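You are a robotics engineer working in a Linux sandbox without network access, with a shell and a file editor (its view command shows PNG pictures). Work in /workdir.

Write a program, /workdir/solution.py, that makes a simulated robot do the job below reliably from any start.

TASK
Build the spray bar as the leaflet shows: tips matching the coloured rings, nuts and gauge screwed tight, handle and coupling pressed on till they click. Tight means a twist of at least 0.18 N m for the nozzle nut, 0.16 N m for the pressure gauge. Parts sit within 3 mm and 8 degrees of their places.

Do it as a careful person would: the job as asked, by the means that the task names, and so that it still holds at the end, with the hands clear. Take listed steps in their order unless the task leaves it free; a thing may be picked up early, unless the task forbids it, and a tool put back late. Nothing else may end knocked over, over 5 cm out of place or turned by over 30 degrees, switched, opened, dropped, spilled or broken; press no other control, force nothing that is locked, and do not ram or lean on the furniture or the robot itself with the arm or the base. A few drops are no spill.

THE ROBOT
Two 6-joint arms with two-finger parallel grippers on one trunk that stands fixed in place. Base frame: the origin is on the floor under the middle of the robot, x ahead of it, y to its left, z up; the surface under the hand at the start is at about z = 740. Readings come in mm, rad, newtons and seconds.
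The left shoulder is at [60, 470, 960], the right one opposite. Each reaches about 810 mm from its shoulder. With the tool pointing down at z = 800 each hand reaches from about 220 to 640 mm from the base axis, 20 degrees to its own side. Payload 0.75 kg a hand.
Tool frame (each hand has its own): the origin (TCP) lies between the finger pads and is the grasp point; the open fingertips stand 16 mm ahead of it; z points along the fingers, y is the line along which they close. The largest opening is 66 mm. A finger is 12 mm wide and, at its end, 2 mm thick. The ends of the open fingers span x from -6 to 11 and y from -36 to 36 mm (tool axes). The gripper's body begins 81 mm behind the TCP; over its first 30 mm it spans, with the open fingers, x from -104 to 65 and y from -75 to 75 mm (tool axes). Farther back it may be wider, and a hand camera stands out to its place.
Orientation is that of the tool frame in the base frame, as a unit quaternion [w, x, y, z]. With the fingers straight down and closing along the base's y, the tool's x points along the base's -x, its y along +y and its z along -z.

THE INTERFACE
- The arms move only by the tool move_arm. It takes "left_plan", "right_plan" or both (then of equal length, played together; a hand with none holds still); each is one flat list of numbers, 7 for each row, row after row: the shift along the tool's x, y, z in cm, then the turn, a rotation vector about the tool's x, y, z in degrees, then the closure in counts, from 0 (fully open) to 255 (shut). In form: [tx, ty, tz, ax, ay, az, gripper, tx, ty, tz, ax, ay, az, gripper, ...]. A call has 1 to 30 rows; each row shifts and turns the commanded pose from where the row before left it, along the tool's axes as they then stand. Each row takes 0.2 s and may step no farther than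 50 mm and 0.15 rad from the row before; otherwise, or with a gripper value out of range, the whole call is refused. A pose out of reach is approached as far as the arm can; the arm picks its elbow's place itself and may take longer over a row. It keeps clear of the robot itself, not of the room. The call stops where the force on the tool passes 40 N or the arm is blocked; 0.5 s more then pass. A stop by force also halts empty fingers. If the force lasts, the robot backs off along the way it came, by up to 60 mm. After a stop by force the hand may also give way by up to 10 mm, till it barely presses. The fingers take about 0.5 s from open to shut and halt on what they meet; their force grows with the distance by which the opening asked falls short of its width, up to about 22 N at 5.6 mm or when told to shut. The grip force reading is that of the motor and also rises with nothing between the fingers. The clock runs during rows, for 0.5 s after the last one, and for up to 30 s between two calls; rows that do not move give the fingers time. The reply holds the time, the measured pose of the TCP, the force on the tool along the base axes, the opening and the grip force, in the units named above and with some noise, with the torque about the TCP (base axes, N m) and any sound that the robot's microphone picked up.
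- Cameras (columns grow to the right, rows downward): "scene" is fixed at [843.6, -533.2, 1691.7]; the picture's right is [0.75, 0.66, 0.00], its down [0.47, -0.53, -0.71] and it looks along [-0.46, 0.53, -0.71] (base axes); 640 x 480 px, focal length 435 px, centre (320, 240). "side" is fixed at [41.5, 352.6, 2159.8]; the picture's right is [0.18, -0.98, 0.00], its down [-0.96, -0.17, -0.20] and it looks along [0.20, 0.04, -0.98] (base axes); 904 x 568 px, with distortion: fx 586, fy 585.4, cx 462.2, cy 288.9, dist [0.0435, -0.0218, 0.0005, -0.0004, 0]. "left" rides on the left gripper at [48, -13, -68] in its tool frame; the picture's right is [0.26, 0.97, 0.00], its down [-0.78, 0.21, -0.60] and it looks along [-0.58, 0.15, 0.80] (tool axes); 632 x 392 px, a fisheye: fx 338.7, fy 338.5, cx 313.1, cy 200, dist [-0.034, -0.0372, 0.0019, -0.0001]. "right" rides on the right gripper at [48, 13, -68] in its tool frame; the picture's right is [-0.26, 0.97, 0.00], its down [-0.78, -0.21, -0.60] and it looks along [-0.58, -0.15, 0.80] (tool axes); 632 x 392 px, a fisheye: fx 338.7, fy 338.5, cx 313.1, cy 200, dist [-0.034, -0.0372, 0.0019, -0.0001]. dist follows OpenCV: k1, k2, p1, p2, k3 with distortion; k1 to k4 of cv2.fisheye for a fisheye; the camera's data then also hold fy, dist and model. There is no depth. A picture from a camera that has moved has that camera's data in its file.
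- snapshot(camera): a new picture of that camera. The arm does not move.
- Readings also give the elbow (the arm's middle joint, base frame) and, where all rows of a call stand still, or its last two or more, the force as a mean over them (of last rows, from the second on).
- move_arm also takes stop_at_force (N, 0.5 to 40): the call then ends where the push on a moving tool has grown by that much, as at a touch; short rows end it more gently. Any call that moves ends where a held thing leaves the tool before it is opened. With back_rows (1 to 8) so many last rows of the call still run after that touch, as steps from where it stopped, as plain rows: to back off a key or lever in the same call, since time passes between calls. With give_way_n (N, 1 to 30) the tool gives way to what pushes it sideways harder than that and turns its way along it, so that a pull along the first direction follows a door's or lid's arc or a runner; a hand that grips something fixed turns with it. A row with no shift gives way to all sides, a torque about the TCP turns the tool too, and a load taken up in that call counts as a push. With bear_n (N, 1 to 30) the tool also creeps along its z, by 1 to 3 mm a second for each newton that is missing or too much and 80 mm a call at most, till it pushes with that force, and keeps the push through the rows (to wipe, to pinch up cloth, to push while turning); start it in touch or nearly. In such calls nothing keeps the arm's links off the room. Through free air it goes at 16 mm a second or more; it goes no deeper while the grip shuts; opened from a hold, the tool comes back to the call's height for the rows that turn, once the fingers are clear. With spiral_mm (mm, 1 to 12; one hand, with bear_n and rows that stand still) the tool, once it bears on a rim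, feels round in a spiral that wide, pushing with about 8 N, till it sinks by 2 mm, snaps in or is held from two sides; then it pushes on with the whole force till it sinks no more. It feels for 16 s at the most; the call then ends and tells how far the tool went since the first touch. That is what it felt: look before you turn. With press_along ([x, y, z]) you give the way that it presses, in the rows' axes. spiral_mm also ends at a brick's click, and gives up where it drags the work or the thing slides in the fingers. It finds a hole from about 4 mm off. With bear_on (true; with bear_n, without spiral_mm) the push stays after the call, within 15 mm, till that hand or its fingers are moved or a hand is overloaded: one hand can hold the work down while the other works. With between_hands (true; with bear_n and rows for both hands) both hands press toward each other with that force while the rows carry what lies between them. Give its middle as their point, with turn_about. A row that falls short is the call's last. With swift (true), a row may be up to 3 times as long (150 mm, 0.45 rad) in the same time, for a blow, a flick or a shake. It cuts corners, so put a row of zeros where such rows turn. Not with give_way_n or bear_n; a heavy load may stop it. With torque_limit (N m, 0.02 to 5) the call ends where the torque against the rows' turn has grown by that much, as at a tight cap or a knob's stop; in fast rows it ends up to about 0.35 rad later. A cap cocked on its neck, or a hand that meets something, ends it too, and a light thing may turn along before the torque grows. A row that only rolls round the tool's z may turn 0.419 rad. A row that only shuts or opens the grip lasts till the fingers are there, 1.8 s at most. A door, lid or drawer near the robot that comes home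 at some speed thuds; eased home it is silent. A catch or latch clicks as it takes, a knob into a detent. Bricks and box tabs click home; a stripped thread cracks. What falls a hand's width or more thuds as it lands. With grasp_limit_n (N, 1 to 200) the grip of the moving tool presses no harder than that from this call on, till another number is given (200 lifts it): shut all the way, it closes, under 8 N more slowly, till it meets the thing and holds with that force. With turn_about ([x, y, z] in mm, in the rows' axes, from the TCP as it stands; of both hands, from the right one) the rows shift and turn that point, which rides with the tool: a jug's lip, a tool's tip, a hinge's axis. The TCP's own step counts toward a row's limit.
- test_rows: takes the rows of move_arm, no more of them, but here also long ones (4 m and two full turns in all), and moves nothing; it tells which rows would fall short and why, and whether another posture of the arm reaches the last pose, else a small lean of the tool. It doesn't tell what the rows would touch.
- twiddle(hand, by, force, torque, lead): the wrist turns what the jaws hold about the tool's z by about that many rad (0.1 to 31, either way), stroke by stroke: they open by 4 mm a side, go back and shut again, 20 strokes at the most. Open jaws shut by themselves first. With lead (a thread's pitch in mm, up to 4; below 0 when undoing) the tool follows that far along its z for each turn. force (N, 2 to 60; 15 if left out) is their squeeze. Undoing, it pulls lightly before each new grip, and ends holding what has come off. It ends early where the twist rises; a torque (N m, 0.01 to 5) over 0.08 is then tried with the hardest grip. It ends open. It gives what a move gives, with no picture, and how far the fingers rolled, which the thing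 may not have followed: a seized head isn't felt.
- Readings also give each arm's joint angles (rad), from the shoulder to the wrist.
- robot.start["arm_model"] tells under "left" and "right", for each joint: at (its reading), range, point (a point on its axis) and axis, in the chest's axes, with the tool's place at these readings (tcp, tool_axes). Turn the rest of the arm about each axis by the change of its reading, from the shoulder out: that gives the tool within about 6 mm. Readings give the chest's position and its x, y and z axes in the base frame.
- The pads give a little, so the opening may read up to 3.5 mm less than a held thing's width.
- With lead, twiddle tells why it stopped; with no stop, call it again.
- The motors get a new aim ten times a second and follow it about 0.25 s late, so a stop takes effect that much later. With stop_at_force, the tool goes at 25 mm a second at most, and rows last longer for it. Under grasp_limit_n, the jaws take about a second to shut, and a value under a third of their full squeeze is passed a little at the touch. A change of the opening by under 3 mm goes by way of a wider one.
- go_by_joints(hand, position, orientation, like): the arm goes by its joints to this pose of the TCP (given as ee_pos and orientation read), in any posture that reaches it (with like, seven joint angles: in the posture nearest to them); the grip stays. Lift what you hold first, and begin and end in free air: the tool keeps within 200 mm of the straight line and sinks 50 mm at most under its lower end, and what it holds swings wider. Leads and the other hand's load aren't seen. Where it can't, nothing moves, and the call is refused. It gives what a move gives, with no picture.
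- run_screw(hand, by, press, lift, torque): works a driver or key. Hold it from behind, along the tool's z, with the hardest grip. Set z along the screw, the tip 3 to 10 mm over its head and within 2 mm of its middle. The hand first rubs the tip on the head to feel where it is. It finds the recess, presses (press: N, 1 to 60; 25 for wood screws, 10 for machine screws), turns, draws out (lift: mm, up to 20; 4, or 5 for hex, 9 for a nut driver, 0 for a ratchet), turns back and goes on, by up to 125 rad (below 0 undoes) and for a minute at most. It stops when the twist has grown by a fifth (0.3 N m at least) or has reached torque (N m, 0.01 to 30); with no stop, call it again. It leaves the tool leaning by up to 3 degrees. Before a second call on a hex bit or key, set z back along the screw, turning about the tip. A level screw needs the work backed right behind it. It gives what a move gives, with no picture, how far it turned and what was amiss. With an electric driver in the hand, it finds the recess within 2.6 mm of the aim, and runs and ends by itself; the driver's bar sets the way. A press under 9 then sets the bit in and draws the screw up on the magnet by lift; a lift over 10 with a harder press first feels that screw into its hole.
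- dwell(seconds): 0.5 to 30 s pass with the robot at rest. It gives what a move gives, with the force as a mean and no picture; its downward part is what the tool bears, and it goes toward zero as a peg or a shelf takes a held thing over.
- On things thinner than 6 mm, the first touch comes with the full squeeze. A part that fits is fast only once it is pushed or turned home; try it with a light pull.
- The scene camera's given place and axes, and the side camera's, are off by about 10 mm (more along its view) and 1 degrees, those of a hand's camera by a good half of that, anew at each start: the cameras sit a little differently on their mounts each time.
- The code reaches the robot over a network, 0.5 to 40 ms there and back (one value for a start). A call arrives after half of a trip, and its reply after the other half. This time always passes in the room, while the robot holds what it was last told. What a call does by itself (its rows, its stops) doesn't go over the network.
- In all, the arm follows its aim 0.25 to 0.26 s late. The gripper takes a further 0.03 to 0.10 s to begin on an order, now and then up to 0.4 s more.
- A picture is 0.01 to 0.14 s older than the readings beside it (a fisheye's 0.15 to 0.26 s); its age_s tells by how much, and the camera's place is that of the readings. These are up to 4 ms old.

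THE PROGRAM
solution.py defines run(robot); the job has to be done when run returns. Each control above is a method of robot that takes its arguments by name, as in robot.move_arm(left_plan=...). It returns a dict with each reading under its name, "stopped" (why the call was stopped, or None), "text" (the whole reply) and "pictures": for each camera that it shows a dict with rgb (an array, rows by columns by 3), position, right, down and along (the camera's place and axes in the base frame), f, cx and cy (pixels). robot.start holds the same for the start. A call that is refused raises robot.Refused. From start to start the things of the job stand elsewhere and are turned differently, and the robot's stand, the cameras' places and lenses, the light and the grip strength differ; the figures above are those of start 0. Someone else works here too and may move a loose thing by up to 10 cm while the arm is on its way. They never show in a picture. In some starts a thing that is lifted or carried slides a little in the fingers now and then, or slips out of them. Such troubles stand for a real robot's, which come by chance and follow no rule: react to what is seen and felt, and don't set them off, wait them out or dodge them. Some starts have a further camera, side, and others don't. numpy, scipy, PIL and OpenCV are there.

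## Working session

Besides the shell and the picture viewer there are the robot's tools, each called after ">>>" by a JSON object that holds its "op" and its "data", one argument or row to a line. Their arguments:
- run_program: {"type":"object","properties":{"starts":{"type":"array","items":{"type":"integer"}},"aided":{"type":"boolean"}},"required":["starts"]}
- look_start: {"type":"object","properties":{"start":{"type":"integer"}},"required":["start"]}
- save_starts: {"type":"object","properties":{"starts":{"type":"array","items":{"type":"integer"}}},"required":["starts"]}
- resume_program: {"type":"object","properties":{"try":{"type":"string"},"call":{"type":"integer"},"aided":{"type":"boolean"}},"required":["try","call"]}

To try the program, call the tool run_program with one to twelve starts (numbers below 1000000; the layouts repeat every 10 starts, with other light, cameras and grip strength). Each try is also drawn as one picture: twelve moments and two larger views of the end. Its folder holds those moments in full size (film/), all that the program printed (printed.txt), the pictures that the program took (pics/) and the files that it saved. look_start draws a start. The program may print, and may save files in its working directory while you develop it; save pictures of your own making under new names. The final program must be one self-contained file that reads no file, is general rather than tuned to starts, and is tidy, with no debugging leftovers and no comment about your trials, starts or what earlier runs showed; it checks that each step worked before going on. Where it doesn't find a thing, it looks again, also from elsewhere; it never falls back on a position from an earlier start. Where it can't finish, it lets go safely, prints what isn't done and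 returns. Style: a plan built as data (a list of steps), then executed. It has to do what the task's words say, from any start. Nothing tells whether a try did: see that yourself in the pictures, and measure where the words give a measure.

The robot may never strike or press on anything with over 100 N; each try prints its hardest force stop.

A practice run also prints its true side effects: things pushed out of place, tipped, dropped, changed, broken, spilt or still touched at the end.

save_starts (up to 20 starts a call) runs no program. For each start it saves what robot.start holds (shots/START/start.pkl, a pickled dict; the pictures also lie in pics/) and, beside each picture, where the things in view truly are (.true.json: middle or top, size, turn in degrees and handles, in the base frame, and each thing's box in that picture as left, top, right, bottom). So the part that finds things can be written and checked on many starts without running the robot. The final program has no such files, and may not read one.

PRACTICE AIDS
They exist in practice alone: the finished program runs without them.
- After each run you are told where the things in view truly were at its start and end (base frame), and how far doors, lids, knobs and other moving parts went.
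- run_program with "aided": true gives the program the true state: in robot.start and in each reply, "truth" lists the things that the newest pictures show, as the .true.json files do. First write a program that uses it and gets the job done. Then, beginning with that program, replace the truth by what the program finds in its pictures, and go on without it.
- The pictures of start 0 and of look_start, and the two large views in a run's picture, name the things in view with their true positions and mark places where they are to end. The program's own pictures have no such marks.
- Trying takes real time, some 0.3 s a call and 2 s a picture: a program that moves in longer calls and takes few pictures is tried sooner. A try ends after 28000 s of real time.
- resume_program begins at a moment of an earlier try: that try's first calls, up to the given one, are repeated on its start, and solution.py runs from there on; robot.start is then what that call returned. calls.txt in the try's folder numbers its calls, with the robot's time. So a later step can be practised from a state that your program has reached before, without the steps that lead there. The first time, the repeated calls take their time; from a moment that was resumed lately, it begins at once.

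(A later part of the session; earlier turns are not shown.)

```bash
cd /workdir; cat src/c_shapes.py src/d_things.py
```

```text
# ---------------------------------------------------------------- shapes

def _rows(width):
    return field(default_factory=lambda: np.zeros((0, width)))


@dataclass(eq=False)
class Shape:
    """Upright round bodies and boxes, with the edges that show on them."""

    edges: np.ndarray = _rows(6)    # point, direction
    drums: np.ndarray = _rows(6)    # x, y, lower radius, lower z, upper radius, upper z
    boxes: list = field(default_factory=list)   # (frame, half sizes)

    def __add__(self, other):
        return Shape(np.vstack([self.edges, other.edges]), np.vstack([self.drums, other.drums]),
                     self.boxes + other.boxes)

    def at(self, x, y, z=0.0):
        return self.turned(shift((x, y, z)))

    def turned(self, frame):
        """The shape after a shift and a turn about the vertical."""
        drums = self.drums + frame[2, 3] * np.array([0, 0, 0, 1, 0, 1])
        drums[:, :2] = self.drums[:, :2] @ frame[:2, :2].T + frame[:2, 3]
        return Shape(np.hstack([apply(frame, self.edges[:, :3]), self.edges[:, 3:] @ frame[:3, :3].T]), drums,
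                     [(frame @ box, half) for box, half in self.boxes])

    def outline(self, eye):
        """The fixed edges and the sides of the round bodies that show from the eye."""
        x, y, r0, z0, r1, z1 = self.drums[self.drums[:, 5] - self.drums[:, 3] > 4].T
        away = np.hypot(eye[0] - x, eye[1] - y)
        radius = r0 + (r1 - r0) * (eye[2] - z0) / (z1 - z0)
        angle = np.arctan2(eye[1] - y, eye[0] - x) + np.outer(
            [1, -1], np.arccos(np.clip(radius / (away + 1e-9), -1, 1)))
        foot, head = (np.stack([x + r * np.cos(angle), y + r * np.sin(angle), z + 0 * angle], -1)
                      for r, z in ((r0, z0), (r1, z1)))
        points = foot + np.linspace(0.15, 0.85, 5)[:, None, None, None] * (head - foot)
        sides = np.concatenate([points, np.broadcast_to(unit(head - foot), points.shape)], -1)
        edges = np.vstack([self.edges, sides.reshape(-1, 6)])
        return edges[~self.covers(eye, edges[:, :3])]

    def skin(self, spacing):
        """Points all over the surface."""
        def spread(low, high):
            return np.linspace(low, high, 2 + int(np.max(np.abs(np.subtract(high, low))) / spacing))

        points = [np.zeros((0, 3))]
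        for x, y, r0, z0, r1, z1 in self.drums:
            for radius, z in np.vstack([spread(*ends) for ends in itertools.pairwise(
                    [(0, z0), (r0, z0), (r1, z1), (0, z1)])]):
                angle = spread(0, 2 * np.pi * radius)[1:] / (radius + 1e-9)
                points.append(np.column_stack([x + radius * np.cos(angle), y + radius * np.sin(angle), z + 0 * angle]))
        for frame, half in self.boxes:
            for axis in range(3):
                sides = [(-size, size) if other == axis else spread(-size, size) for other, size in enumerate(half)]
                points.append(apply(frame, np.stack(np.meshgrid(*sides), -1).reshape(-1, 3)))
        return np.unique(np.vstack(points).round(2), axis=0)

    def points(self):
        return self.skin(3.0)

    def covers(self, eye, points, skin=0.25):
        """Which points lie behind the shape as seen from the eye."""
        way = (points - eye)[:, None] + 1e-9
        x, y, r0, z0, r1, z1 = self.drums.T
        radius = np.minimum(r0, r1) if skin > 0 else (r0 + r1) / 2
        dx, dy = eye[0] - x, eye[1] - y
        square = way[..., 0] ** 2 + way[..., 1] ** 2
        middle = -(dx * way[..., 0] + dy * way[..., 1]) / square
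        half = np.sqrt(np.maximum(middle ** 2 - (dx ** 2 + dy ** 2 - (radius - skin) ** 2) / square, 0))
        ends = np.stack([z0 + skin - eye[2], z1 - skin - eye[2]])[:, None] / way[..., 2]
        hidden = (np.maximum(middle - half, ends.min(0)).clip(0)
                  < np.minimum(middle + half, ends.max(0)).clip(None, 1)).any(1)
        for frame, size in self.boxes:
            start = (eye - frame[:3, 3]) @ frame[:3, :3]
            ends = np.stack([skin - size - start, size - skin - start])[:, None] / (way[:, 0] @ frame[:3, :3])
            hidden |= ends.min(0).max(1).clip(0) < ends.max(0).min(1).clip(None, 1)
        return hidden


def rim(radius, z):
    angle = np.linspace(0, 2 * np.pi, int(8 + 1.3 * radius), endpoint=False)
    cos, sin, nil = np.cos(angle), np.sin(angle), 0 * angle
    return Shape(np.column_stack([radius * cos, radius * sin, nil + z, -sin, cos, nil]))


def drum(radius, bottom, top, upper_radius=None):
    return Shape(drums=np.array([[0, 0, radius, bottom, upper_radius or radius, top]], float))


def tube(radius, bottom, top, bore):
    return drum(radius, bottom, top) + rim(radius, top) + rim(bore, top)


def ridge(a, b, spacing=3.0):
    a, b = np.array(a, float), np.array(b, float)
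    count = max(2, int(norm(b - a) / spacing))
    points = a + (np.arange(count)[:, None] + 0.5) / count * (b - a)
    return Shape(np.hstack([points, np.tile(unit(b - a), (count, 1))]))


def block(middle, size, turn=np.eye(3), edged=True):
    frame, half = pose(turn, middle), np.array(size) / 2
    shape = Shape(boxes=[(frame, half)])
    for a, b in itertools.combinations(np.array(list(itertools.product((-1, 1), repeat=3))), 2):
        if edged and np.sum(a != b) == 1:
            shape += ridge(apply(frame, a * half), apply(frame, b * half))
    return shape
# ---------------------------------------------------------------- the fingers, the bar and its parts

FINGER_EDGES = (ridge((8.7, 0, 16), (-1.1, 0, 16), 2) + ridge((-1.5, 0.1, 15), (-21, 5.45, -39.4), 4)
                + ridge((8.9, 2.44, 15), (16.2, 18.56, -21.7), 3))
FINGER_MIDDLE = np.array([3.0, 4.0, -4.0])
FINGER_HULLS = [
    np.array([(8.7, 0, 16), (-1.1, 0, 16), (8.7, 2, 16), (-1.1, 2, 16), (-23, 6, -45), (-23, 16, -45),
              (17.5, 21.5, -28), (20, 6, -45)]),
    np.array([(x, y, z) for y in (12, 27) for x, z in ((20, -36), (25.3, -40), (27.3, -46.5), (25.3, -53))]
             + [(x, y, z) for y in (7, 26) for x, z in ((-25, -45), (-25, -90), (22, -90))]),
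]

PAD = np.array([3.0, 0.0, 16.0])    # midway between the fingertips
HAND = sum([block((x0 / 2 + x1 / 2, 0, z0 / 2 + z1 / 2), (x1 - x0, 2 * y, z1 - z0), edged=False)
            for x0, x1, y, z0, z1 in [(-25, 25, 75, -111, -62), (-112, -55, 23, -155, -100), (35, 66, 25, -90, -60),
                                      (-55, 45, 30, -125, -85)]], drum(37, -250, -111))

MAT_HEIGHT, TABLE = 748, -8
MAT = np.array([(-239.0, -424.8), (119.4, -424.8), (119.4, 474.2), (-239.0, 474.2)])
HOLDERS = ([(-115, 87 + 52 * i, 11, 12, 6.5) for i in range(5)]
           + [(-115, -35 - 52 * i, 10.3, 8, 5.8) for i in range(5)] + [(65, -325, 11, 14, 6.1)])
BOARD = sum([tube(radius, 0, top, bore).at(x, y) for x, y, radius, top, bore in HOLDERS]
            + [ridge((*a, 0), (*b, 0), 9) for a, b in zip(MAT, np.roll(MAT, 1, 0))], Shape())
LABEL = block((-228.5, 385, -1), (18, 166, 2), edged=False)
SHIRTS = block((150, 650, 10), (330, 300, 40), edged=False) + block((430, 650, 50), (240, 340, 120), edged=False)

SHEET = pose(spin(Y, np.radians(30)), (0, 0, TABLE))
EASEL = (block(apply(SHEET, (1, 0, 148.5)), (2, 420, 297), SHEET[:3, :3], edged=False)
         + block((222, 0, 120), (2, 420, 297), SHEET[:3, :3].T, edged=False)
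         + sum([ridge(*apply(SHEET, ends), 8) for ends in
                ([(0, -210, 150), (0, -210, 0)], [(0, -210, 0), (0, 210, 0)], [(0, 210, 0), (0, 210, 150)])], Shape()))

NOZZLES = [-140, -70, 0, 70, 140]
BAR_TOP, RING_TOP, NOZZLE_TOP = 50, 52, 78
PORT, VALVE, INLET = -215, 213, 275
BAR = sum([(rim(17.5, RING_TOP) + rim(11, RING_TOP) + tube(11, RING_TOP, NOZZLE_TOP, 6.8)).at(0, y) for y in NOZZLES]
          + [tube(11, BAR_TOP, 66, 7).at(0, PORT),
             (drum(12, BAR_TOP, 62) + rim(12, BAR_TOP) + block((0, 0, 69), (6, 10, 10))).at(0, VALVE),
             (drum(8, 58, 74) + drum(8, 74, 81, 6.3) + rim(6.3, 81)).at(0, INLET),
             block((0, INLET, 54), (20, 20, 8), edged=False)]
          + [block((0, y, 7), (100, 28, 14), edged=False) for y in (-176, 236)],
          block((0, 28.5, 32), (39, 547, 36), edged=False))


def floor(points):
    """The height of the mat or the table under the points."""
    points = np.asarray(points)[..., :2]
    return np.where(np.all((points > MAT[0]) & (points < MAT[2]), -1), 0.0, TABLE)


def wing(side):
    corners = [(8.8, 0.3), (16, 0.5), (25.8, 8.3), (25.8, 21.6), (17.9, 21.6), (8.8, 15.5)]
    return sum([ridge((x, side * a[0], a[1]), (x, side * b[0], b[1]))
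                for x in (-3.1, 3.1) for a, b in zip(corners, corners[1:])]
               + [ridge((-3.1, side * y, z), (3.1, side * y, z)) for y, z in corners[2:5]],
               block((0, side * 21.8, 15), (6.2, 8, 13.3), edged=False)
               + block((0, side * 13.3, 8.5), (6.2, 9, 14.5), edged=False))


@dataclass(eq=False)
class Kind:
    """A kind of loose part. Its frame lies on its axis where it is gripped, so far above its foot."""

    name: str
    shape: Shape
    foot: float
    tone: object        # "white", "dark" or a hue in degrees
    size: float         # the radius of the patch that has this tone
    rests: tuple        # the tilts in degrees at which it can lie, besides standing
    grips: tuple        # each: width, turn about the axis, height in its frame, fingertips beyond that
    round: bool = True

    def __post_init__(self):
        self.base = norm(self.shape.edges[self.shape.edges[:, 2] < 0.1, :2], axis=1).max()
        self.shape = self.shape.at(0, 0, -self.foot)

    def resting(self, tilt, heading=0.0, place=(0, 0, 0)):
        """Its frames when it rests at a place with this tilt."""
        turn = spin(Y, np.radians(tilt))
        height = -np.min(self.shape.edges[:, :3] @ turn[2])
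        return pose(spin(Z, heading) @ turn, place + Z * height)


STRAINER = Kind("strainer", drum(5.5, 0, 24) + rim(5.5, 0) + rim(9.6, 24) + tube(9.5, 24, 32.7, 6.2),
                28.4, "white", 9, (82, 180), ((19, 0, 0, 3.5),))
TIPS = [Kind(colour + " tip", drum(4.6, 0, 6) + rim(4.6, 0) + rim(9.5, 6) + tube(9.5, 6, 8.7, 6.4)
             + drum(6.4, 8.7, 20) + drum(6.4, 20, 22.4, 5) + rim(5, 22.4), 7.4, hue, 9, (105, 180), ((19, 0, 0, 3.5),))
        for colour, hue in (("red", 3), ("yellow", 50), ("blue", 215))]
NUT = Kind("nut", rim(15.5, 0) + rim(12, 0) + tube(15.5, 0, 24, 6.8), 12, "dark", 15, (90, 180), ((31, 0, 0, 7),))
GAUGE = Kind("gauge", drum(5.1, 0, 24.8) + rim(5.1, 0) + drum(24.8, 24.8, 44.5) + rim(24.8, 24.8) + rim(23.7, 46.1),
             34, "white", 23, (52, 90, 180), ((50, 0, 0, 9),))
COUPLING = Kind("coupling", drum(14.9, 0, 25) + rim(14.9, 0) + rim(9.5, 0) + rim(14.9, 25) + drum(13.9, 25, 35.6)
                + rim(13.9, 35.6) + rim(6.6, 40.7) + tube(6.6, 40.7, 58, 3.5), 19, 132, 15, (90,), ((30, 0, 0, 6),))
HANDLE = Kind("handle", block((0, 0, 7.75), (15.8, 17.6, 15.5)) + wing(1) + wing(-1),
              9, 23, 11, (90, 180), ((51.6, 0, 6, 6.5), (15.8, np.pi / 2, 0, 5)), round=False)
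KINDS = [STRAINER, *TIPS, NUT, GAUGE, COUPLING, HANDLE]
```

```bash
cd /workdir; cat src/e_vision.py src/f_calibration.py
```

```text
# ---------------------------------------------------------------- pictures

class View:
    """A hand camera's picture, with the camera's frame and the pixels that the fingers leave free."""

    def __init__(self, picture, angles, opening):
        self.rgb = np.asarray(picture["rgb"])
        self.image = cv2.GaussianBlur(self.rgb.astype(np.float32), (0, 0), 0.5)
        self.soft = np.sqrt(cv2.GaussianBlur(self.image, (0, 0), 1.8) + 20)
        self.focal = np.array([picture["f"], picture["fy"]])
        self.centre = np.array([picture["cx"], picture["cy"]])
        self.bend = np.r_[np.array(picture["dist"])[::-1], 1]
        self.angles, self.opening = angles, opening
        self.frame = np.eye(4)
        rows, columns = np.indices(self.rgb.shape[:2])
        self.free = np.uint8(np.hypot(columns - self.centre[0], rows - self.centre[1]) < 324)
        self.free[[0, -1]] = self.free[:, [0, -1]] = 0

    @property
    def eye(self):
        return self.frame[:3, 3]

    def pixels(self, points, frame=None):
        frame = self.frame if frame is None else frame
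        local = (points - frame[:3, 3]) @ frame[:3, :3]
        radius = np.hypot(local[..., 0], local[..., 1]) + 1e-9
        angle = np.minimum(np.arctan2(radius, local[..., 2]), 1.3)
        return local[..., :2] * (angle * np.polyval(self.bend, angle ** 2) / radius)[..., None] \
            * self.focal + self.centre

    def rays(self, pixels):
        flat = (np.asarray(pixels, float) - self.centre) / self.focal
        radius = norm(flat, axis=-1, keepdims=True) + 1e-9
        angle = np.linspace(0, 1.3, 200)
        angle = np.interp(radius, angle * np.polyval(self.bend, angle ** 2), angle)
        return np.concatenate([flat / radius * np.sin(angle), np.cos(angle)], -1) @ self.frame[:3, :3].T

    def at_height(self, pixels, z):
        rays = self.rays(pixels)
        return self.eye + rays * (z - self.eye[2]) / np.minimum(rays[..., 2:], -0.02)

    def mask_fingers(self, mount):
        for side, hull in itertools.product((-1, 1), FINGER_HULLS):
            corners = (hull + Y * self.opening / 2) * [1, side, 1]
            points = corners[:, None] + np.linspace(0, 1, 12)[:, None, None, None] * (corners - corners[:, None])
            pixels = self.pixels(points.reshape(-1, 3), mount)
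            cv2.fillConvexPoly(self.free, cv2.convexHull(np.int32(pixels.round())), 0)
        self.free = cv2.erode(self.free, np.ones((5, 5), np.uint8))

    def shows(self, points, others=(), skin=0.0):
        """Which points are in the picture and behind none of the others, each a shape with its frame."""
        clear = sample(self.free, self.pixels(points), cv2.INTER_NEAREST) > 0
        for shape, frame in others:
            back = inv(frame)
            clear[clear] = ~shape.covers(apply(back, self.eye), apply(back, points[clear]), skin)
        return clear

    def find_edges(self, pixels, normals, reach):
        """How far along each normal the nearest clear edge lies, and how clear it is (0 to 1)."""
        steps = np.arange(-reach - 0.5, reach + 0.51, 0.25)
        across, along = pixels[:, None] + normals[:, None] * steps[:, None], normals[:, None] @ [[0, 1], [-1, 0]]
        strip = sample(self.image, np.array([across - 0.6 * along, across + 0.6 * along]), cv2.INTER_CUBIC).mean(0)
        rise = norm(strip[:, 4:] - strip[:, :-4], axis=2) / np.sqrt(20 + strip[:, 2:-2].mean(2).clip(0))
        before, here, after, steps = rise[:, :-2], rise[:, 1:-1], rise[:, 2:], steps[3:-3]
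        peaks = (here >= after) & (here > before)
        best = np.arange(len(pixels)), (here * peaks * np.exp(-(steps / reach) ** 2 / 0.72)).argmax(1)
        lean = 0.5 * (before - after)[best] / ((before - 2 * here + after)[best] - 1e-9)
        return steps[best[1]] + 0.25 * np.clip(lean, -1, 1), np.clip(here[best] - 0.3, 0, 1) * peaks[best]


def sample(image, pixels, how=cv2.INTER_LINEAR, border=cv2.BORDER_CONSTANT):
    if not pixels.size:
        return np.zeros(pixels.shape[:-1] + image.shape[2:])
    grid = np.float32(pixels).reshape(-1, pixels.shape[-2], 2)
    return cv2.remap(image, grid, None, how, borderMode=border).reshape(pixels.shape[:-1] + image.shape[2:])


@dataclass
class Fit:
    frame: np.ndarray
    score: float = 0.0      # the share of the outline that lies on edges
    seen: float = 0.0       # the share of the outline that is in view
    count: int = 0
    knowledge: np.ndarray = field(default_factory=lambda: np.zeros((6, 6)))


def trust(shift_mm, turn_deg, axes=np.eye(3)):
    """The inverse covariance of a frame that is known to so many mm and degrees along the axes."""
    both = np.kron(np.eye(2), axes)
    return both @ np.diag(np.r_[shift_mm * np.ones(3), np.radians(turn_deg) * np.ones(3)] ** -2.0) @ both.T


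def fit_edges(sights, frame, prior, reaches, others=(), expected=None):
    """Moves a frame till, for each (view, shape), the shape's outline lies on the picture's edges."""
    expected = frame if expected is None else expected
    fit = Fit(frame)
    for reach in reaches:
        found, sectors, whole = [], [], 0
        for view, shape in sights:
            edges = shape.outline(apply(inv(frame), view.eye))
            whole += len(edges)
            points = apply(frame, edges[:, :3])
            clear = view.shows(points, others)
            if clear.sum() < 6:
                continue
            points, ways = points[clear], edges[clear, 3:] @ frame[:3, :3].T
            pixels = view.pixels(points)
            rates = (view.pixels(points + 0.01 * np.eye(3)[:, None]) - pixels) * 100
            normals = unit(np.einsum("nk,kni->ni", ways, rates)) @ [[0, 1], [-1, 0]]
            sectors.append(np.int32(np.arctan2(normals[:, 0], normals[:, 1]) % np.pi * 1.27))
            pull = np.einsum("kni,ni->nk", rates, normals)
            found.append(np.column_stack([pull, np.cross(points - frame[:3, 3], pull),
                                          *view.find_edges(pixels, normals, reach)]))
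        if not found:
            return Fit(frame)
        found = np.vstack(found)
        rate, offsets, clearness = found[:, :6], found[:, 6], found[:, 7]
        step, noise = np.zeros(6), max(0.5, 0.25 * reach)
        for _ in range(3):
            weight = clearness / (1 + ((offsets - rate @ step) / (0.3 * reach)) ** 2) / noise ** 2
            knowledge = rate.T * weight @ rate
            step = np.linalg.solve(knowledge + prior, rate.T * weight @ offsets + prior @ gap(expected, frame))
        frame = nudged(frame, step)
        sectors = np.concatenate(sectors)
        score = np.average(clearness * np.exp(-2 * (offsets - rate @ step) ** 2),
                           weights=1 / (np.bincount(sectors)[sectors] + 0.1 * len(found)))
        fit = Fit(frame, score, len(found) / whole, len(found), knowledge)
    return fit


DRAWS = np.vstack([np.zeros(6), np.random.default_rng(0).normal(size=(4000, 6))])


def scan(view, shape, frame, prior, count, others=(), seeds=6):
    """Draws frames from the prior. Returns them with how well their outlines lie on edges, the best first."""
    edges = shape.outline(apply(inv(frame), view.eye))
    edges = edges[view.shows(apply(frame, edges[:, :3]), others)]
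    if len(edges) < 6:
        return frame[None], np.zeros(1)
    edges = edges[::1 + len(edges) // 120]
    spread = np.linalg.cholesky(inv(prior)).T

    def rated(frames):
        pixels, onward = (view.pixels(apply(frames, edges[:, :3] + step * edges[:, 3:])) for step in (0, 0.1))
        normals = unit(onward - pixels) @ [[0, 2], [-2, 0]]
        rise = norm(sample(view.soft, pixels + normals) - sample(view.soft, pixels - normals), axis=2)
        scores = np.mean(np.tanh(rise / 1.5) * sample(view.free, pixels, cv2.INTER_NEAREST), 1)
        order = np.argsort(-scores)
        return frames[order], scores[order]

    frames = rated(nudged(frame, DRAWS[:count] @ spread))[0][:seeds]
    near = [rated(nudged(best, DRAWS[:20 + count // 10] @ spread * 0.25)) for best in frames]
    near.sort(key=lambda pair: -pair[1][0])
    return np.array([pair[0][0] for pair in near]), np.array([pair[1][0] for pair in near])


def locate(view, shape, frame, prior, others=(), count=400, enough=0.6):
    """Fits a shape near the frame; where that fits badly, from the likeliest other starts too."""
    reaches = (6, 4, 3, 2, 1.5)
    best = fit_edges([(view, shape)], frame, prior, reaches, others)
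    if best.score < enough and best.count:
        for start in scan(view, shape, frame, prior, count, others)[0][:4]:
            fit = fit_edges([(view, shape)], start, prior, reaches[1:], others, frame)
            best = max(best, fit, key=lambda fit: fit.score * min(fit.count, 0.8 * best.count))
    return best


def find_mount(views, given):
    """The camera's true frame on the hand, from where the dark fingers show in its pictures."""
    offsets = np.array(list(itertools.product(np.arange(-18, 18.1, 1.5), repeat=3)))
    sights, contrast = [], 0
    for view, side in itertools.product(views, (-1, 1)):
        view.frame = pose(given[:3, :3])
        mirror = np.array([1, side, 1])
        origin = side * Y * view.opening / 2 - given[:3, 3]
        finger = Shape(FINGER_EDGES.edges * np.tile(mirror, 2)).at(*origin)
        sights.append((view, finger))
        points = finger.edges[:, :3]
        pixels = view.pixels(points)
        normals = unit(view.pixels(points + 0.1 * finger.edges[:, 3:]) - pixels) @ [[0, 1], [-1, 0]]
        normals *= np.sign(np.sum(normals * (pixels - view.pixels(FINGER_MIDDLE * mirror + origin)), 1))[:, None]
        light = np.log(cv2.GaussianBlur(view.image.mean(2), (0, 0), 1.5) + 10)
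        pixels = view.pixels(points + offsets[:, None])
        contrast += np.tanh(2 * (sample(light, pixels + 3 * normals) - sample(light, pixels - 3 * normals))).sum(1)
    fit = max((fit_edges(sights, shift(offsets[i]), trust(8, 0.8), (6, 4, 3, 2, 2, 1.5), expected=np.eye(4))
               for i in np.argsort(-contrast)[:4]), key=lambda fit: fit.score)
    return shift(given[:3, 3]) @ inv(fit.frame) @ pose(given[:3, :3]), fit.score


def plane(x_range, y_range, z, step):
    """A grid of points on a level plane."""
    return np.stack(np.meshgrid(np.arange(*x_range, step), np.arange(*y_range, step), [z], indexing="ij"), -1)[:, :, 0]


def white_rings(view):
    """Where white rings of a holder's size and height lie."""
    grid = plane(view.eye[0] + np.array([-200, 450]), view.eye[1] + np.array([-450, 450]), 10, 1.5)
    light = np.log(sample(view.image.min(2), view.pixels(grid)) + 20)
    radius = 1.5 * np.hypot(*np.mgrid[-12:13, -12:13])
    hole, ring, around = (cv2.filter2D(light, -1, np.float32(band / band.sum())) for band in
                          (radius < 4.5, (radius > 6.5) & (radius < 10.5), (radius > 13) & (radius < 17)))
    strength = np.minimum(ring - hole, ring - around) * view.shows(grid)
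    peaks = (strength > 0.1) & (strength == cv2.dilate(strength, np.ones((15, 15))))
    return grid[peaks][np.argsort(-strength[peaks])[:24]]


def find_board(view):
    """The board's frame as this view has it, from the rows of white holders."""
    rings = white_rings(view)
    flat = rings[:, 0] + 1j * rings[:, 1]
    holders = np.array([(x, y, top) for x, y, _, top, _ in HOLDERS])
    pattern = holders[:, 0] + 1j * holders[:, 1]
    guesses = {}
    for (a, b), (i, j) in itertools.product(itertools.permutations(flat, 2), itertools.combinations(pattern, 2)):
        factor = (b - a) / (j - i)
        if abs(j - i) < 110 and 0.8 < abs(factor) < 1.25 and abs(np.angle(factor)) < 0.8:
            misses = np.abs((a + factor * (pattern - i))[:, None] - flat)
            hits = np.flatnonzero(misses.min(1) < 4 + 0.06 * np.abs(pattern - (i + j) / 2))
            guesses[tuple(hits), tuple(misses.argmin(1)[hits])] = pose(
                spin(Z, np.angle(factor)), ((a - factor * i).real, (a - factor * i).imag, 0))
    best, prior = Fit(np.eye(4)), trust((60, 60, 25), (3, 3, 10))
    for (hits, peaks), frame in sorted(guesses.items(), key=lambda item: -len(item[0][0]))[:6]:
        seen, step = view.pixels(rings[list(peaks)]), np.zeros(6)
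        for _ in range(4):
            miss, rate = slope(
                lambda d: (view.pixels(apply(nudged(frame, d), holders[list(hits)])) - seen).ravel(), step)
            step = step - np.linalg.solve(rate.T @ rate + prior, rate.T @ miss + prior @ step)
        fit = locate(view, BOARD + BAR, nudged(frame, step), rate.T @ rate / 9 + prior, count=600, enough=1)
        best = max(best, fit, key=lambda fit: fit.score * min(fit.count, 200))
    return best
# ---------------------------------------------------------------- where a hand truly is

class Calibration:
    """Learns from pictures of the board where the hand is in the board's frame at given angles."""

    SPREAD = np.r_[30, 30, 8, np.radians([0.8, 0.8, 4]),        # the arm's foot
                   np.radians([0.5, 2, 2, 2, 2, 2]),            # the joints' zeros
                   0.4, 0.4, 0.4, np.radians([0.3, 0.3, 0.3]),  # the camera's seat
                   np.radians([0.4, 0.4, 0.2])]                 # sag under the arm's weight

    def __init__(self, chain, mount):
        self.chain, self.mount = chain, mount
        self.foot = shift(chain.shoulder - Z * MAT_HEIGHT)
        self.errors = np.zeros(len(self.SPREAD))
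        self.covariance = np.diag(self.SPREAD ** 2)
        self.sightings = []
        self.tweak = np.eye(4)

    def _parts(self, errors):
        before = nudged(self.foot, errors[:6]) @ shift(-self.chain.shoulder)
        return before, nudged(self.mount, errors[12:18])

    def _offsets(self, angles, errors):
        offsets = errors[6:12] + 0 * angles
        offsets[..., [1, 2, 4]] += errors[18:] * self.chain.loads(angles)
        return offsets

    def _camera(self, angles, errors):
        before, after = self._parts(errors)
        return before @ self.chain.forward(angles + self._offsets(angles, errors)) @ after

    def camera(self, angles):
        return self.tweak @ self._camera(angles, self.errors)

    def tool(self, angles):
        return self.camera(angles) @ inv(self.mount)

    def angles(self, tool):
        before, after = self._parts(self.errors)
        angles = self.chain.inverse(inv(self.tweak @ before) @ tool @ self.mount @ inv(after))
        return angles - self._offsets(angles - self._offsets(angles, self.errors), self.errors)

    def _wobble(self, angles):
        """The covariance, about the board's origin, of what the model leaves unexplained."""
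        carry = np.eye(6)
        carry[:3, 3:] = np.cross(np.eye(3), self.tool(angles)[:3, 3])
        return carry @ inv(trust(0.25, 0.06)) @ carry.T

    def doubt(self, angles):
        """The covariance of the board's frame as a picture from these angles will show it."""
        back = inv(self._camera(angles, self.errors))
        rate = slope(lambda e: gap(self._camera(angles, e) @ back, np.eye(4)), self.errors)[1]
        return rate @ self.covariance @ rate.T + self._wobble(angles)

    def learn(self, view, board):
        """Takes in the board's frame as fitted in a view, and makes the model true near that view."""
        if not self.sightings:
            heading = np.arctan2(board.frame[1, 0], board.frame[0, 0])
            self.foot = inv(pose(spin(Z, heading), board.frame[:3, 3] * [1, 1, 0])) @ self.foot
        axes = np.kron(np.eye(2), board.frame[:3, :3])
        own = axes.T @ board.knowledge @ axes + trust(1e3, 1e3)
        seen, wobble = inv(view.frame) @ board.frame, self._wobble(view.angles)
        self.sightings.append((view.angles, seen, np.linalg.cholesky(inv(inv(own) + wobble)).T))
        angles, seens, roots = map(np.array, zip(*self.sightings))

        def misses(errors):
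            return np.einsum("nij,nj->ni", roots, gap(self._camera(angles, errors) @ seens, np.eye(4)))

        for _ in range(2 if len(angles) > 4 else 5):
            miss, rate = slope(misses, self.errors, 1e-6)
            weight = 1 / (1 + np.sum(miss ** 2, 1) / 40)
            weight /= weight.max()
            self.covariance = inv(np.einsum("n,nij,nik->jk", weight, rate, rate) + np.diag(self.SPREAD ** -2.0))
            self.errors = self.errors - self.covariance @ (
                np.einsum("n,nij,ni->j", weight, rate, miss) + self.errors / self.SPREAD ** 2)
        rest = gap(self._camera(view.angles, self.errors) @ seen, np.eye(4))
        self.tweak = inv(nudged(np.eye(4), np.linalg.solve(own + inv(wobble), own @ rest)))

    def place(self, view, landmarks, others=()):
        """Gives the view its camera's frame. Tells whether the landmarks were seen in it."""
        self.tweak = np.eye(4)
        view.frame = self.camera(view.angles)
        fit, novice = Fit(np.eye(4)), len(self.sightings) < 3
        if self.sightings:
            fit = locate(view, landmarks, np.eye(4), inv(2 * self.doubt(view.angles)), others, 2000, 1 if novice else 0.5)
        if novice and fit.score < 0.5:
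            fit = find_board(view)
        seen = fit.score >= 0.42 and fit.count >= (150 if novice else 30)
        if seen:
            self.learn(view, fit)
            view.frame = self.camera(view.angles)
        view.board = fit
        return seen
```

```bash
cd /workdir; cat src/g_arm.py src/h_finding.py src/i_room.py
```

```text
# ---------------------------------------------------------------- moving one arm

class Arm:
    """Drives a soft arm in the board's frame, taking up the slack that friction leaves in each joint."""

    SLACK = np.array([2.5, 15.0, 9.0, 3.0, 3.5, 3.0]) / 1000     # half of each joint's dead band
    SAG = np.array([0.0, -20.0, 2.0, 0.0, 0.0, 0.0]) / 1000

    def __init__(self, robot, side):
        self.robot, self.side = robot, side
        self.chain = Chain(robot.start, side)
        self.model = None
        self.closure = 0.0
        self._read(robot.start)
        self._forget_aim(np.zeros(6))

    @property
    def tool(self):
        return self.model.tool(self.angles)

    def _read(self, reply):
        self.reply = reply
        self.angles = self.chain.read(reply, self.side)
        self.opening = reply[self.side + "_width"]

    def _forget_aim(self, way):
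        self.way = way
        self.aim = self.angles - self._lag(self.angles, way)

    def _lag(self, angles, way):
        """How far joints that last moved this way come to rest from their aim."""
        load = np.ones_like(angles)
        load[..., 1] = self.chain.loads(angles)[..., 0].clip(0.3)
        return (self.SAG - way * self.SLACK) * load

    def look(self):
        picture = self.robot.snapshot(camera=self.side)["pictures"][self.side]
        return View(picture, self.angles, self.opening)

    def send(self, aims, rest=0, **options):
        """Plays one row for each of the aims, and some still ones. Returns why it stopped, or None."""
        frames = self.chain.forward(np.array([self.aim, *aims] + [aims[-1]] * rest))
        steps = gap(inv(frames[:-1]) @ frames[1:], np.eye(4))
        rows = np.column_stack([steps[:, :3] / 10, np.degrees(steps[:, 3:]), np.full(len(steps), self.closure)])
        for chunk in np.array_split(rows, -(-len(rows) // 30)):
            self._read(self.robot.move_arm(**{self.side + "_plan": chunk.round(5).ravel().tolist()}, **options))
            if self.reply["stopped"]:
                self._forget_aim(np.zeros(6))
                return self.reply["stopped"]
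        self.aim = aims[-1]
        return None

    def follow(self, path, pace=1.0, rest=0, gain=1.0, way=None, **options):
        """Goes through a dense list of angles and slows down at its end; pace 1 is about 220 mm a second."""
        path = np.vstack([self.angles, path])
        moves = np.diff(path, axis=0)
        moving = np.ptp(path, axis=0) > 6e-4
        ways = [np.sign(moves[np.argmax(np.abs(moves) > 2e-5, 0), range(6)])]
        for move in moves:
            ways.append(np.where(np.abs(move) > 2e-5, np.sign(move), ways[-1]))
        if way is not None:
            ways, moving = [way] * len(path), True
        aims = np.where(moving, path - self._lag(path, np.array(ways)), self.aim)
        frames = self.chain.forward(aims)
        steps = gap(frames[1:], frames[:-1])
        length = np.r_[0, np.cumsum(np.maximum(norm(steps[:, :3], axis=1) / 46, norm(steps[:, 3:], axis=1) / 0.138))]
        shares = np.r_[np.ones(int(length[-1] / pace + 0.2)), 0.6, 0.25]
        times = np.r_[0, np.cumsum(shares)] / shares.sum() * length[-1]
        rows = np.column_stack([np.interp(times, length, aim) for aim in aims.T])
        stopped = self.send(rows, rest, **options)
        if not stopped:
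            self.way = np.where(moving, ways[-1], self.way)
            self.aim = self.aim + gain * moving * (self.angles - self._lag(self.angles, self.way) - self.aim)
        return stopped

    def straight(self, start, goal):
        step = gap(goal, start)
        return self.model.angles(line(start, goal, 2 + int(norm(step[:3]) / 4 + norm(step[3:]) / 0.03)))

    def glide(self, goal, **options):
        return self.follow(self.straight(self.tool, goal), **options)

    def miss(self, goal, point):
        """How far a point on the tool is from where it would be with the tool at the goal."""
        return gap(self.tool @ shift(point), goal @ shift(point))

    def open_to(self, width):
        self.closure = float(np.clip(255 * (1 - width / 66), 0, 255))

    def grip(self, width, **options):
        self.open_to(width)
        return self.send([self.aim], **options)
# ---------------------------------------------------------------- finding the loose parts and the easel

BENCH_X, BENCH_Y = (-264, 330), (-540, 620)


def toned(colours, tone):
    """How strongly colours have a tone; 1 more stands for a clear difference."""
    hue, saturation, value = np.moveaxis(cv2.cvtColor(colours, cv2.COLOR_RGB2HSV), -1, 0)
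    vividness = saturation * value / (value + 30)
    if tone == "white":
        return 3.0 * np.log(value * (1 - saturation) + 30)
    if tone == "dark":
        return -2.5 * np.log(value + 30) - 8 * np.maximum(vividness - 0.15, 0)
    return 4.0 * vividness * np.exp(-(wrap(hue - tone, 360) / (12 if tone < 90 else 25)) ** 2 / 2)


def patches(view, kinds, others):
    """Where the bench shows a patch of a kind's tone and size: (strength, kind, pixel), the strongest first."""
    grid = plane(BENCH_X, BENCH_Y, 12, 2.0)
    pixels = view.pixels(grid)
    colours = sample(view.image, pixels)
    free = np.float32(sample(view.free, pixels, cv2.INTER_NEAREST) * (norm(grid - view.eye, axis=2) < 560))
    circle = np.exp(2j * np.pi * np.arange(16) / 16)
    found = []
    for kind in kinds:
        share, tone = (cv2.GaussianBlur(layer, (0, 0), kind.size / 4) for layer in (free, free * toned(colours, kind.tone)))
        tone = np.where(share > 0.3, tone / (share + 1e-6), np.float32(-99))
        cells = np.argwhere((tone == cv2.dilate(tone, np.ones((int(kind.size) | 1,) * 2))) & (share > 0.7)
                            & (grid[..., 0] > BENCH_X[0] + 10))
        around = (cells @ [1j, 1])[:, None] + circle * (0.9 * kind.size + 2)
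        around = sample(tone, np.stack([around.real, around.imag], -1), cv2.INTER_NEAREST, cv2.BORDER_REPLICATE)
        around = np.sort(np.where(around > -99, around, 99), 1)
        strength = tone[tuple(cells.T)] - around[np.arange(len(cells)), np.sum(around < 99, 1) * 2 // 3]
        cells, strength = tuple(cells[strength > 0.5].T), strength[strength > 0.5]
        clear = view.shows(view.at_height(pixels[cells], -5), others, -3.0)
        found += [(value, kind, pixel) for value, pixel in zip(strength[clear], pixels[cells][clear])]
    return sorted(found, key=lambda patch: -patch[0])


def grounds(place, radius):
    """The levels that the bench has within a radius of the place."""
    return set(floor(place + radius * np.array([X + Y, X - Y, -X - Y, Y - X])))


def rest_prior(kind, frame, spread):
    """How well the frame of a part that rests on the bench is known, given its place to so many mm."""
    standing = abs(frame[2, 2]) > 0.99
    on_edge = len(grounds(frame[:3, 3], 18)) > 1 and (kind.base > 8 or not standing)
    tilt = 12 if on_edge else 0.5 if standing else 3
    return trust((spread, spread, 4 if on_edge else 0.7), (tilt, tilt, 1 if standing and kind.round else 10))


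def filled(view, shape, frame):
    """The share of the shape's silhouette that differs in colour from what lies around it."""
    eye = apply(inv(frame), view.eye)
    outline = view.pixels(apply(frame, shape.outline(eye)[:, :3]))
    border = 0.2 * np.ptp(outline, axis=0).max()
    pixels = np.stack(np.meshgrid(*np.linspace(outline.min(0) - border, outline.max(0) + border, 26).T), -1)
    inside = shape.covers(eye, apply(inv(frame), view.eye + 900 * view.rays(pixels.reshape(-1, 2))), 0.0)
    inside = np.uint8(inside.reshape(26, 26))
    near, far = (cv2.dilate(inside, np.ones((size, size))) for size in (3, 7))
    free = sample(view.free, pixels, cv2.INTER_NEAREST) > 0
    colours = np.sqrt(sample(view.image, pixels) + 20)
    within, around = colours[free & (inside > 0)], colours[free & (far > near)]
    if min(len(within), len(around)) < 10:
        return 0.0
    return np.mean(np.tanh(np.quantile(norm(within[:, None] - around, axis=2), 0.15, axis=1) / 1.5) ** 2)


def rate_part(view, kind, start, expected, prior, others):
    """Fits a part; the score also counts how well it is filled and how likely its posture is."""
    fit = fit_edges([(view, kind.shape)], start, prior, (4, 3, 2, 1.5), others, expected)
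    if fit.count:
        fit.score *= (filled(view, kind.shape, fit.frame) ** 0.4 * min(1, 1.2 * fit.seen)
                      * np.interp(fit.frame[2, 2], (-1, 0.5, 1), (0.75, 0.88, 1)))
    return fit


def recognise(view, kind, pixel, others):
    """The fit of a part of this kind that shows at the pixel, standing or else lying."""
    best = Fit(np.eye(4))
    for tilts, tries in (((0,), 4), (kind.rests, 6)):
        starts = []
        for tilt, ground in itertools.product(tilts, (0, TABLE)):
            count = 16 if tilt % 180 else 1 if kind.round else 8
            height = kind.resting(tilt)[2, 3]
            place = view.at_height(pixel, ground + height) - Z * height
            if ground in grounds(place, 0.5 * kind.size):
                for frame in kind.resting(tilt, np.arange(count) * np.pi / 8, place):
                    prior = rest_prior(kind, frame, 0.45 * kind.size)
                    frames, scores = scan(view, kind.shape, frame, prior, *((300, (), 3) if count == 1 else (60, (), 1)))
                    starts += [(score, start, frame, prior) for score, start in zip(scores, frames)]
        for start in sorted(starts, key=lambda start: -start[0])[:tries]:
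            best = max(best, rate_part(view, kind, *start[1:], others), key=lambda fit: fit.score)
        if best.score > 0.66:
            break
    return best


def find_parts(view, kinds, others):
    """The parts that a view shows on the bench, as pairs of kind and fit."""
    found = []

    def hidden(pixel, parts):
        return not view.shows(view.at_height([pixel], -5), [(kind.shape, fit.frame) for kind, fit in parts], -1.5)[0]

    for _, kind, pixel in patches(view, kinds, others)[:30]:
        if not hidden(pixel, [pair for pair in found if pair[1].score > 0.6]):
            found.append((kind, recognise(view, kind, pixel, others)))
    parts = []
    for kind, fit in sorted(found, key=lambda pair: -pair[1].score * pair[0].size ** 0.3):
        if fit.score > 0.3 and not hidden(view.pixels(fit.frame[:3, 3]), parts):
            parts.append((kind, fit))
    return parts


def find_easel(views):
    """The frame of the leaflet's easel, from where the bright sheet borders on the table."""
    edges = EASEL.edges[::2]
    inward = 5 * np.cross(SHEET[:3, 0], edges[:, 3:])
    places = plane((125, 290), (-180, 180), 0, 5.0).reshape(-1, 3)
    frames = pose(spin(Z, np.radians(np.arange(-20, 21, 2.0)))[:, None], places).reshape(-1, 4, 4)
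    scores = np.zeros(len(frames))
    for view, part in itertools.product(views, np.array_split(np.arange(len(frames)), 8)):
        paper = np.log(view.image.min(2) + 20) - 2 * np.ptp(view.image, axis=2) / (view.image.max(2) + 20)
        inside, outside = (view.pixels(apply(frames[part], edges[:, :3] + side * inward)) for side in (1, -1))
        free = sample(view.free, inside, cv2.INTER_NEAREST) * sample(view.free, outside, cv2.INTER_NEAREST)
        scores[part] += np.sum(free * np.clip(sample(paper, inside) - sample(paper, outside), -1, 1), 1)
    return fit_edges([(view, EASEL) for view in views], frames[scores.argmax()], trust((5, 5, 0.3), (0.3, 0.3, 2)),
                     (6, 4, 3, 2))
# ---------------------------------------------------------------- room for the hand

def finger_points(opening):
    points = []
    for hull in FINGER_HULLS:
        shares = np.linspace(0, 1, 9)[:, None, None, None]
        between = (hull[:, None] + shares * (hull - hull[:, None])).reshape(-1, 3)
        points.append(between[np.unique((between / (6, 9, 7)).round(), axis=0, return_index=True)[1]])
    points = np.vstack(points + FINGER_HULLS) + Y * opening / 2
    return np.vstack([points, points * (1, -1, 1)])


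class Room:
    """Height maps of what stands on the bench, grown by several margins."""

    CORNER, STEP, CELLS = np.array([-480.0, -760.0]), 2.0, (520, 800)
    MARGINS = (2, 5, 9, 15, 24)
    PRICES = np.array([np.inf, 4.0, 1.2, 0.4, 0.1, 0.0])     # by how many of the margins are kept
    BODY = HAND.skin(15.0)

    def __init__(self, things):
        heights = np.full(self.CELLS, -99, np.float32)
        for shape, frame in things:
            points = apply(frame, shape.points)
            np.maximum.at(heights, self._cells(points), points[:, 2])
        self.maps = [cv2.dilate(heights, cv2.getStructuringElement(cv2.MORPH_ELLIPSE, (margin + 1 | 1,) * 2))
                     + 0.6 * margin for margin in self.MARGINS]

    def _cells(self, points):
        cells = np.int32((points[..., :2] - self.CORNER) / self.STEP + 0.5)
        return cells[..., 0].clip(0, self.CELLS[0] - 1), cells[..., 1].clip(0, self.CELLS[1] - 1)

    def kept(self, frames, points, above):
        """How many of the margins the points keep in each frame; none unless so far above the bench."""
        points = apply(np.float32(frames), points)
        cells = self._cells(points)
        going = np.flatnonzero(np.all(points[..., 2] > floor(points) + above, 1))
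        kept = np.zeros(len(frames), int)
        for heights in self.maps:
            going = going[np.all(points[going, :, 2] > heights[cells[0][going], cells[1][going]], 1)]
            kept[going] += 1
        return kept

    def price(self, tools, opening):
        """What it costs in room to have the hand at these frames with its fingers this far apart."""
        price = self.PRICES[self.kept(tools, finger_points(opening), 1.0)]
        fits = np.isfinite(price)
        price[fits] += self.PRICES[np.maximum(self.kept(tools[fits], self.BODY, 5.0) - 1, 0)] - self.PRICES[-2]
        return price
```

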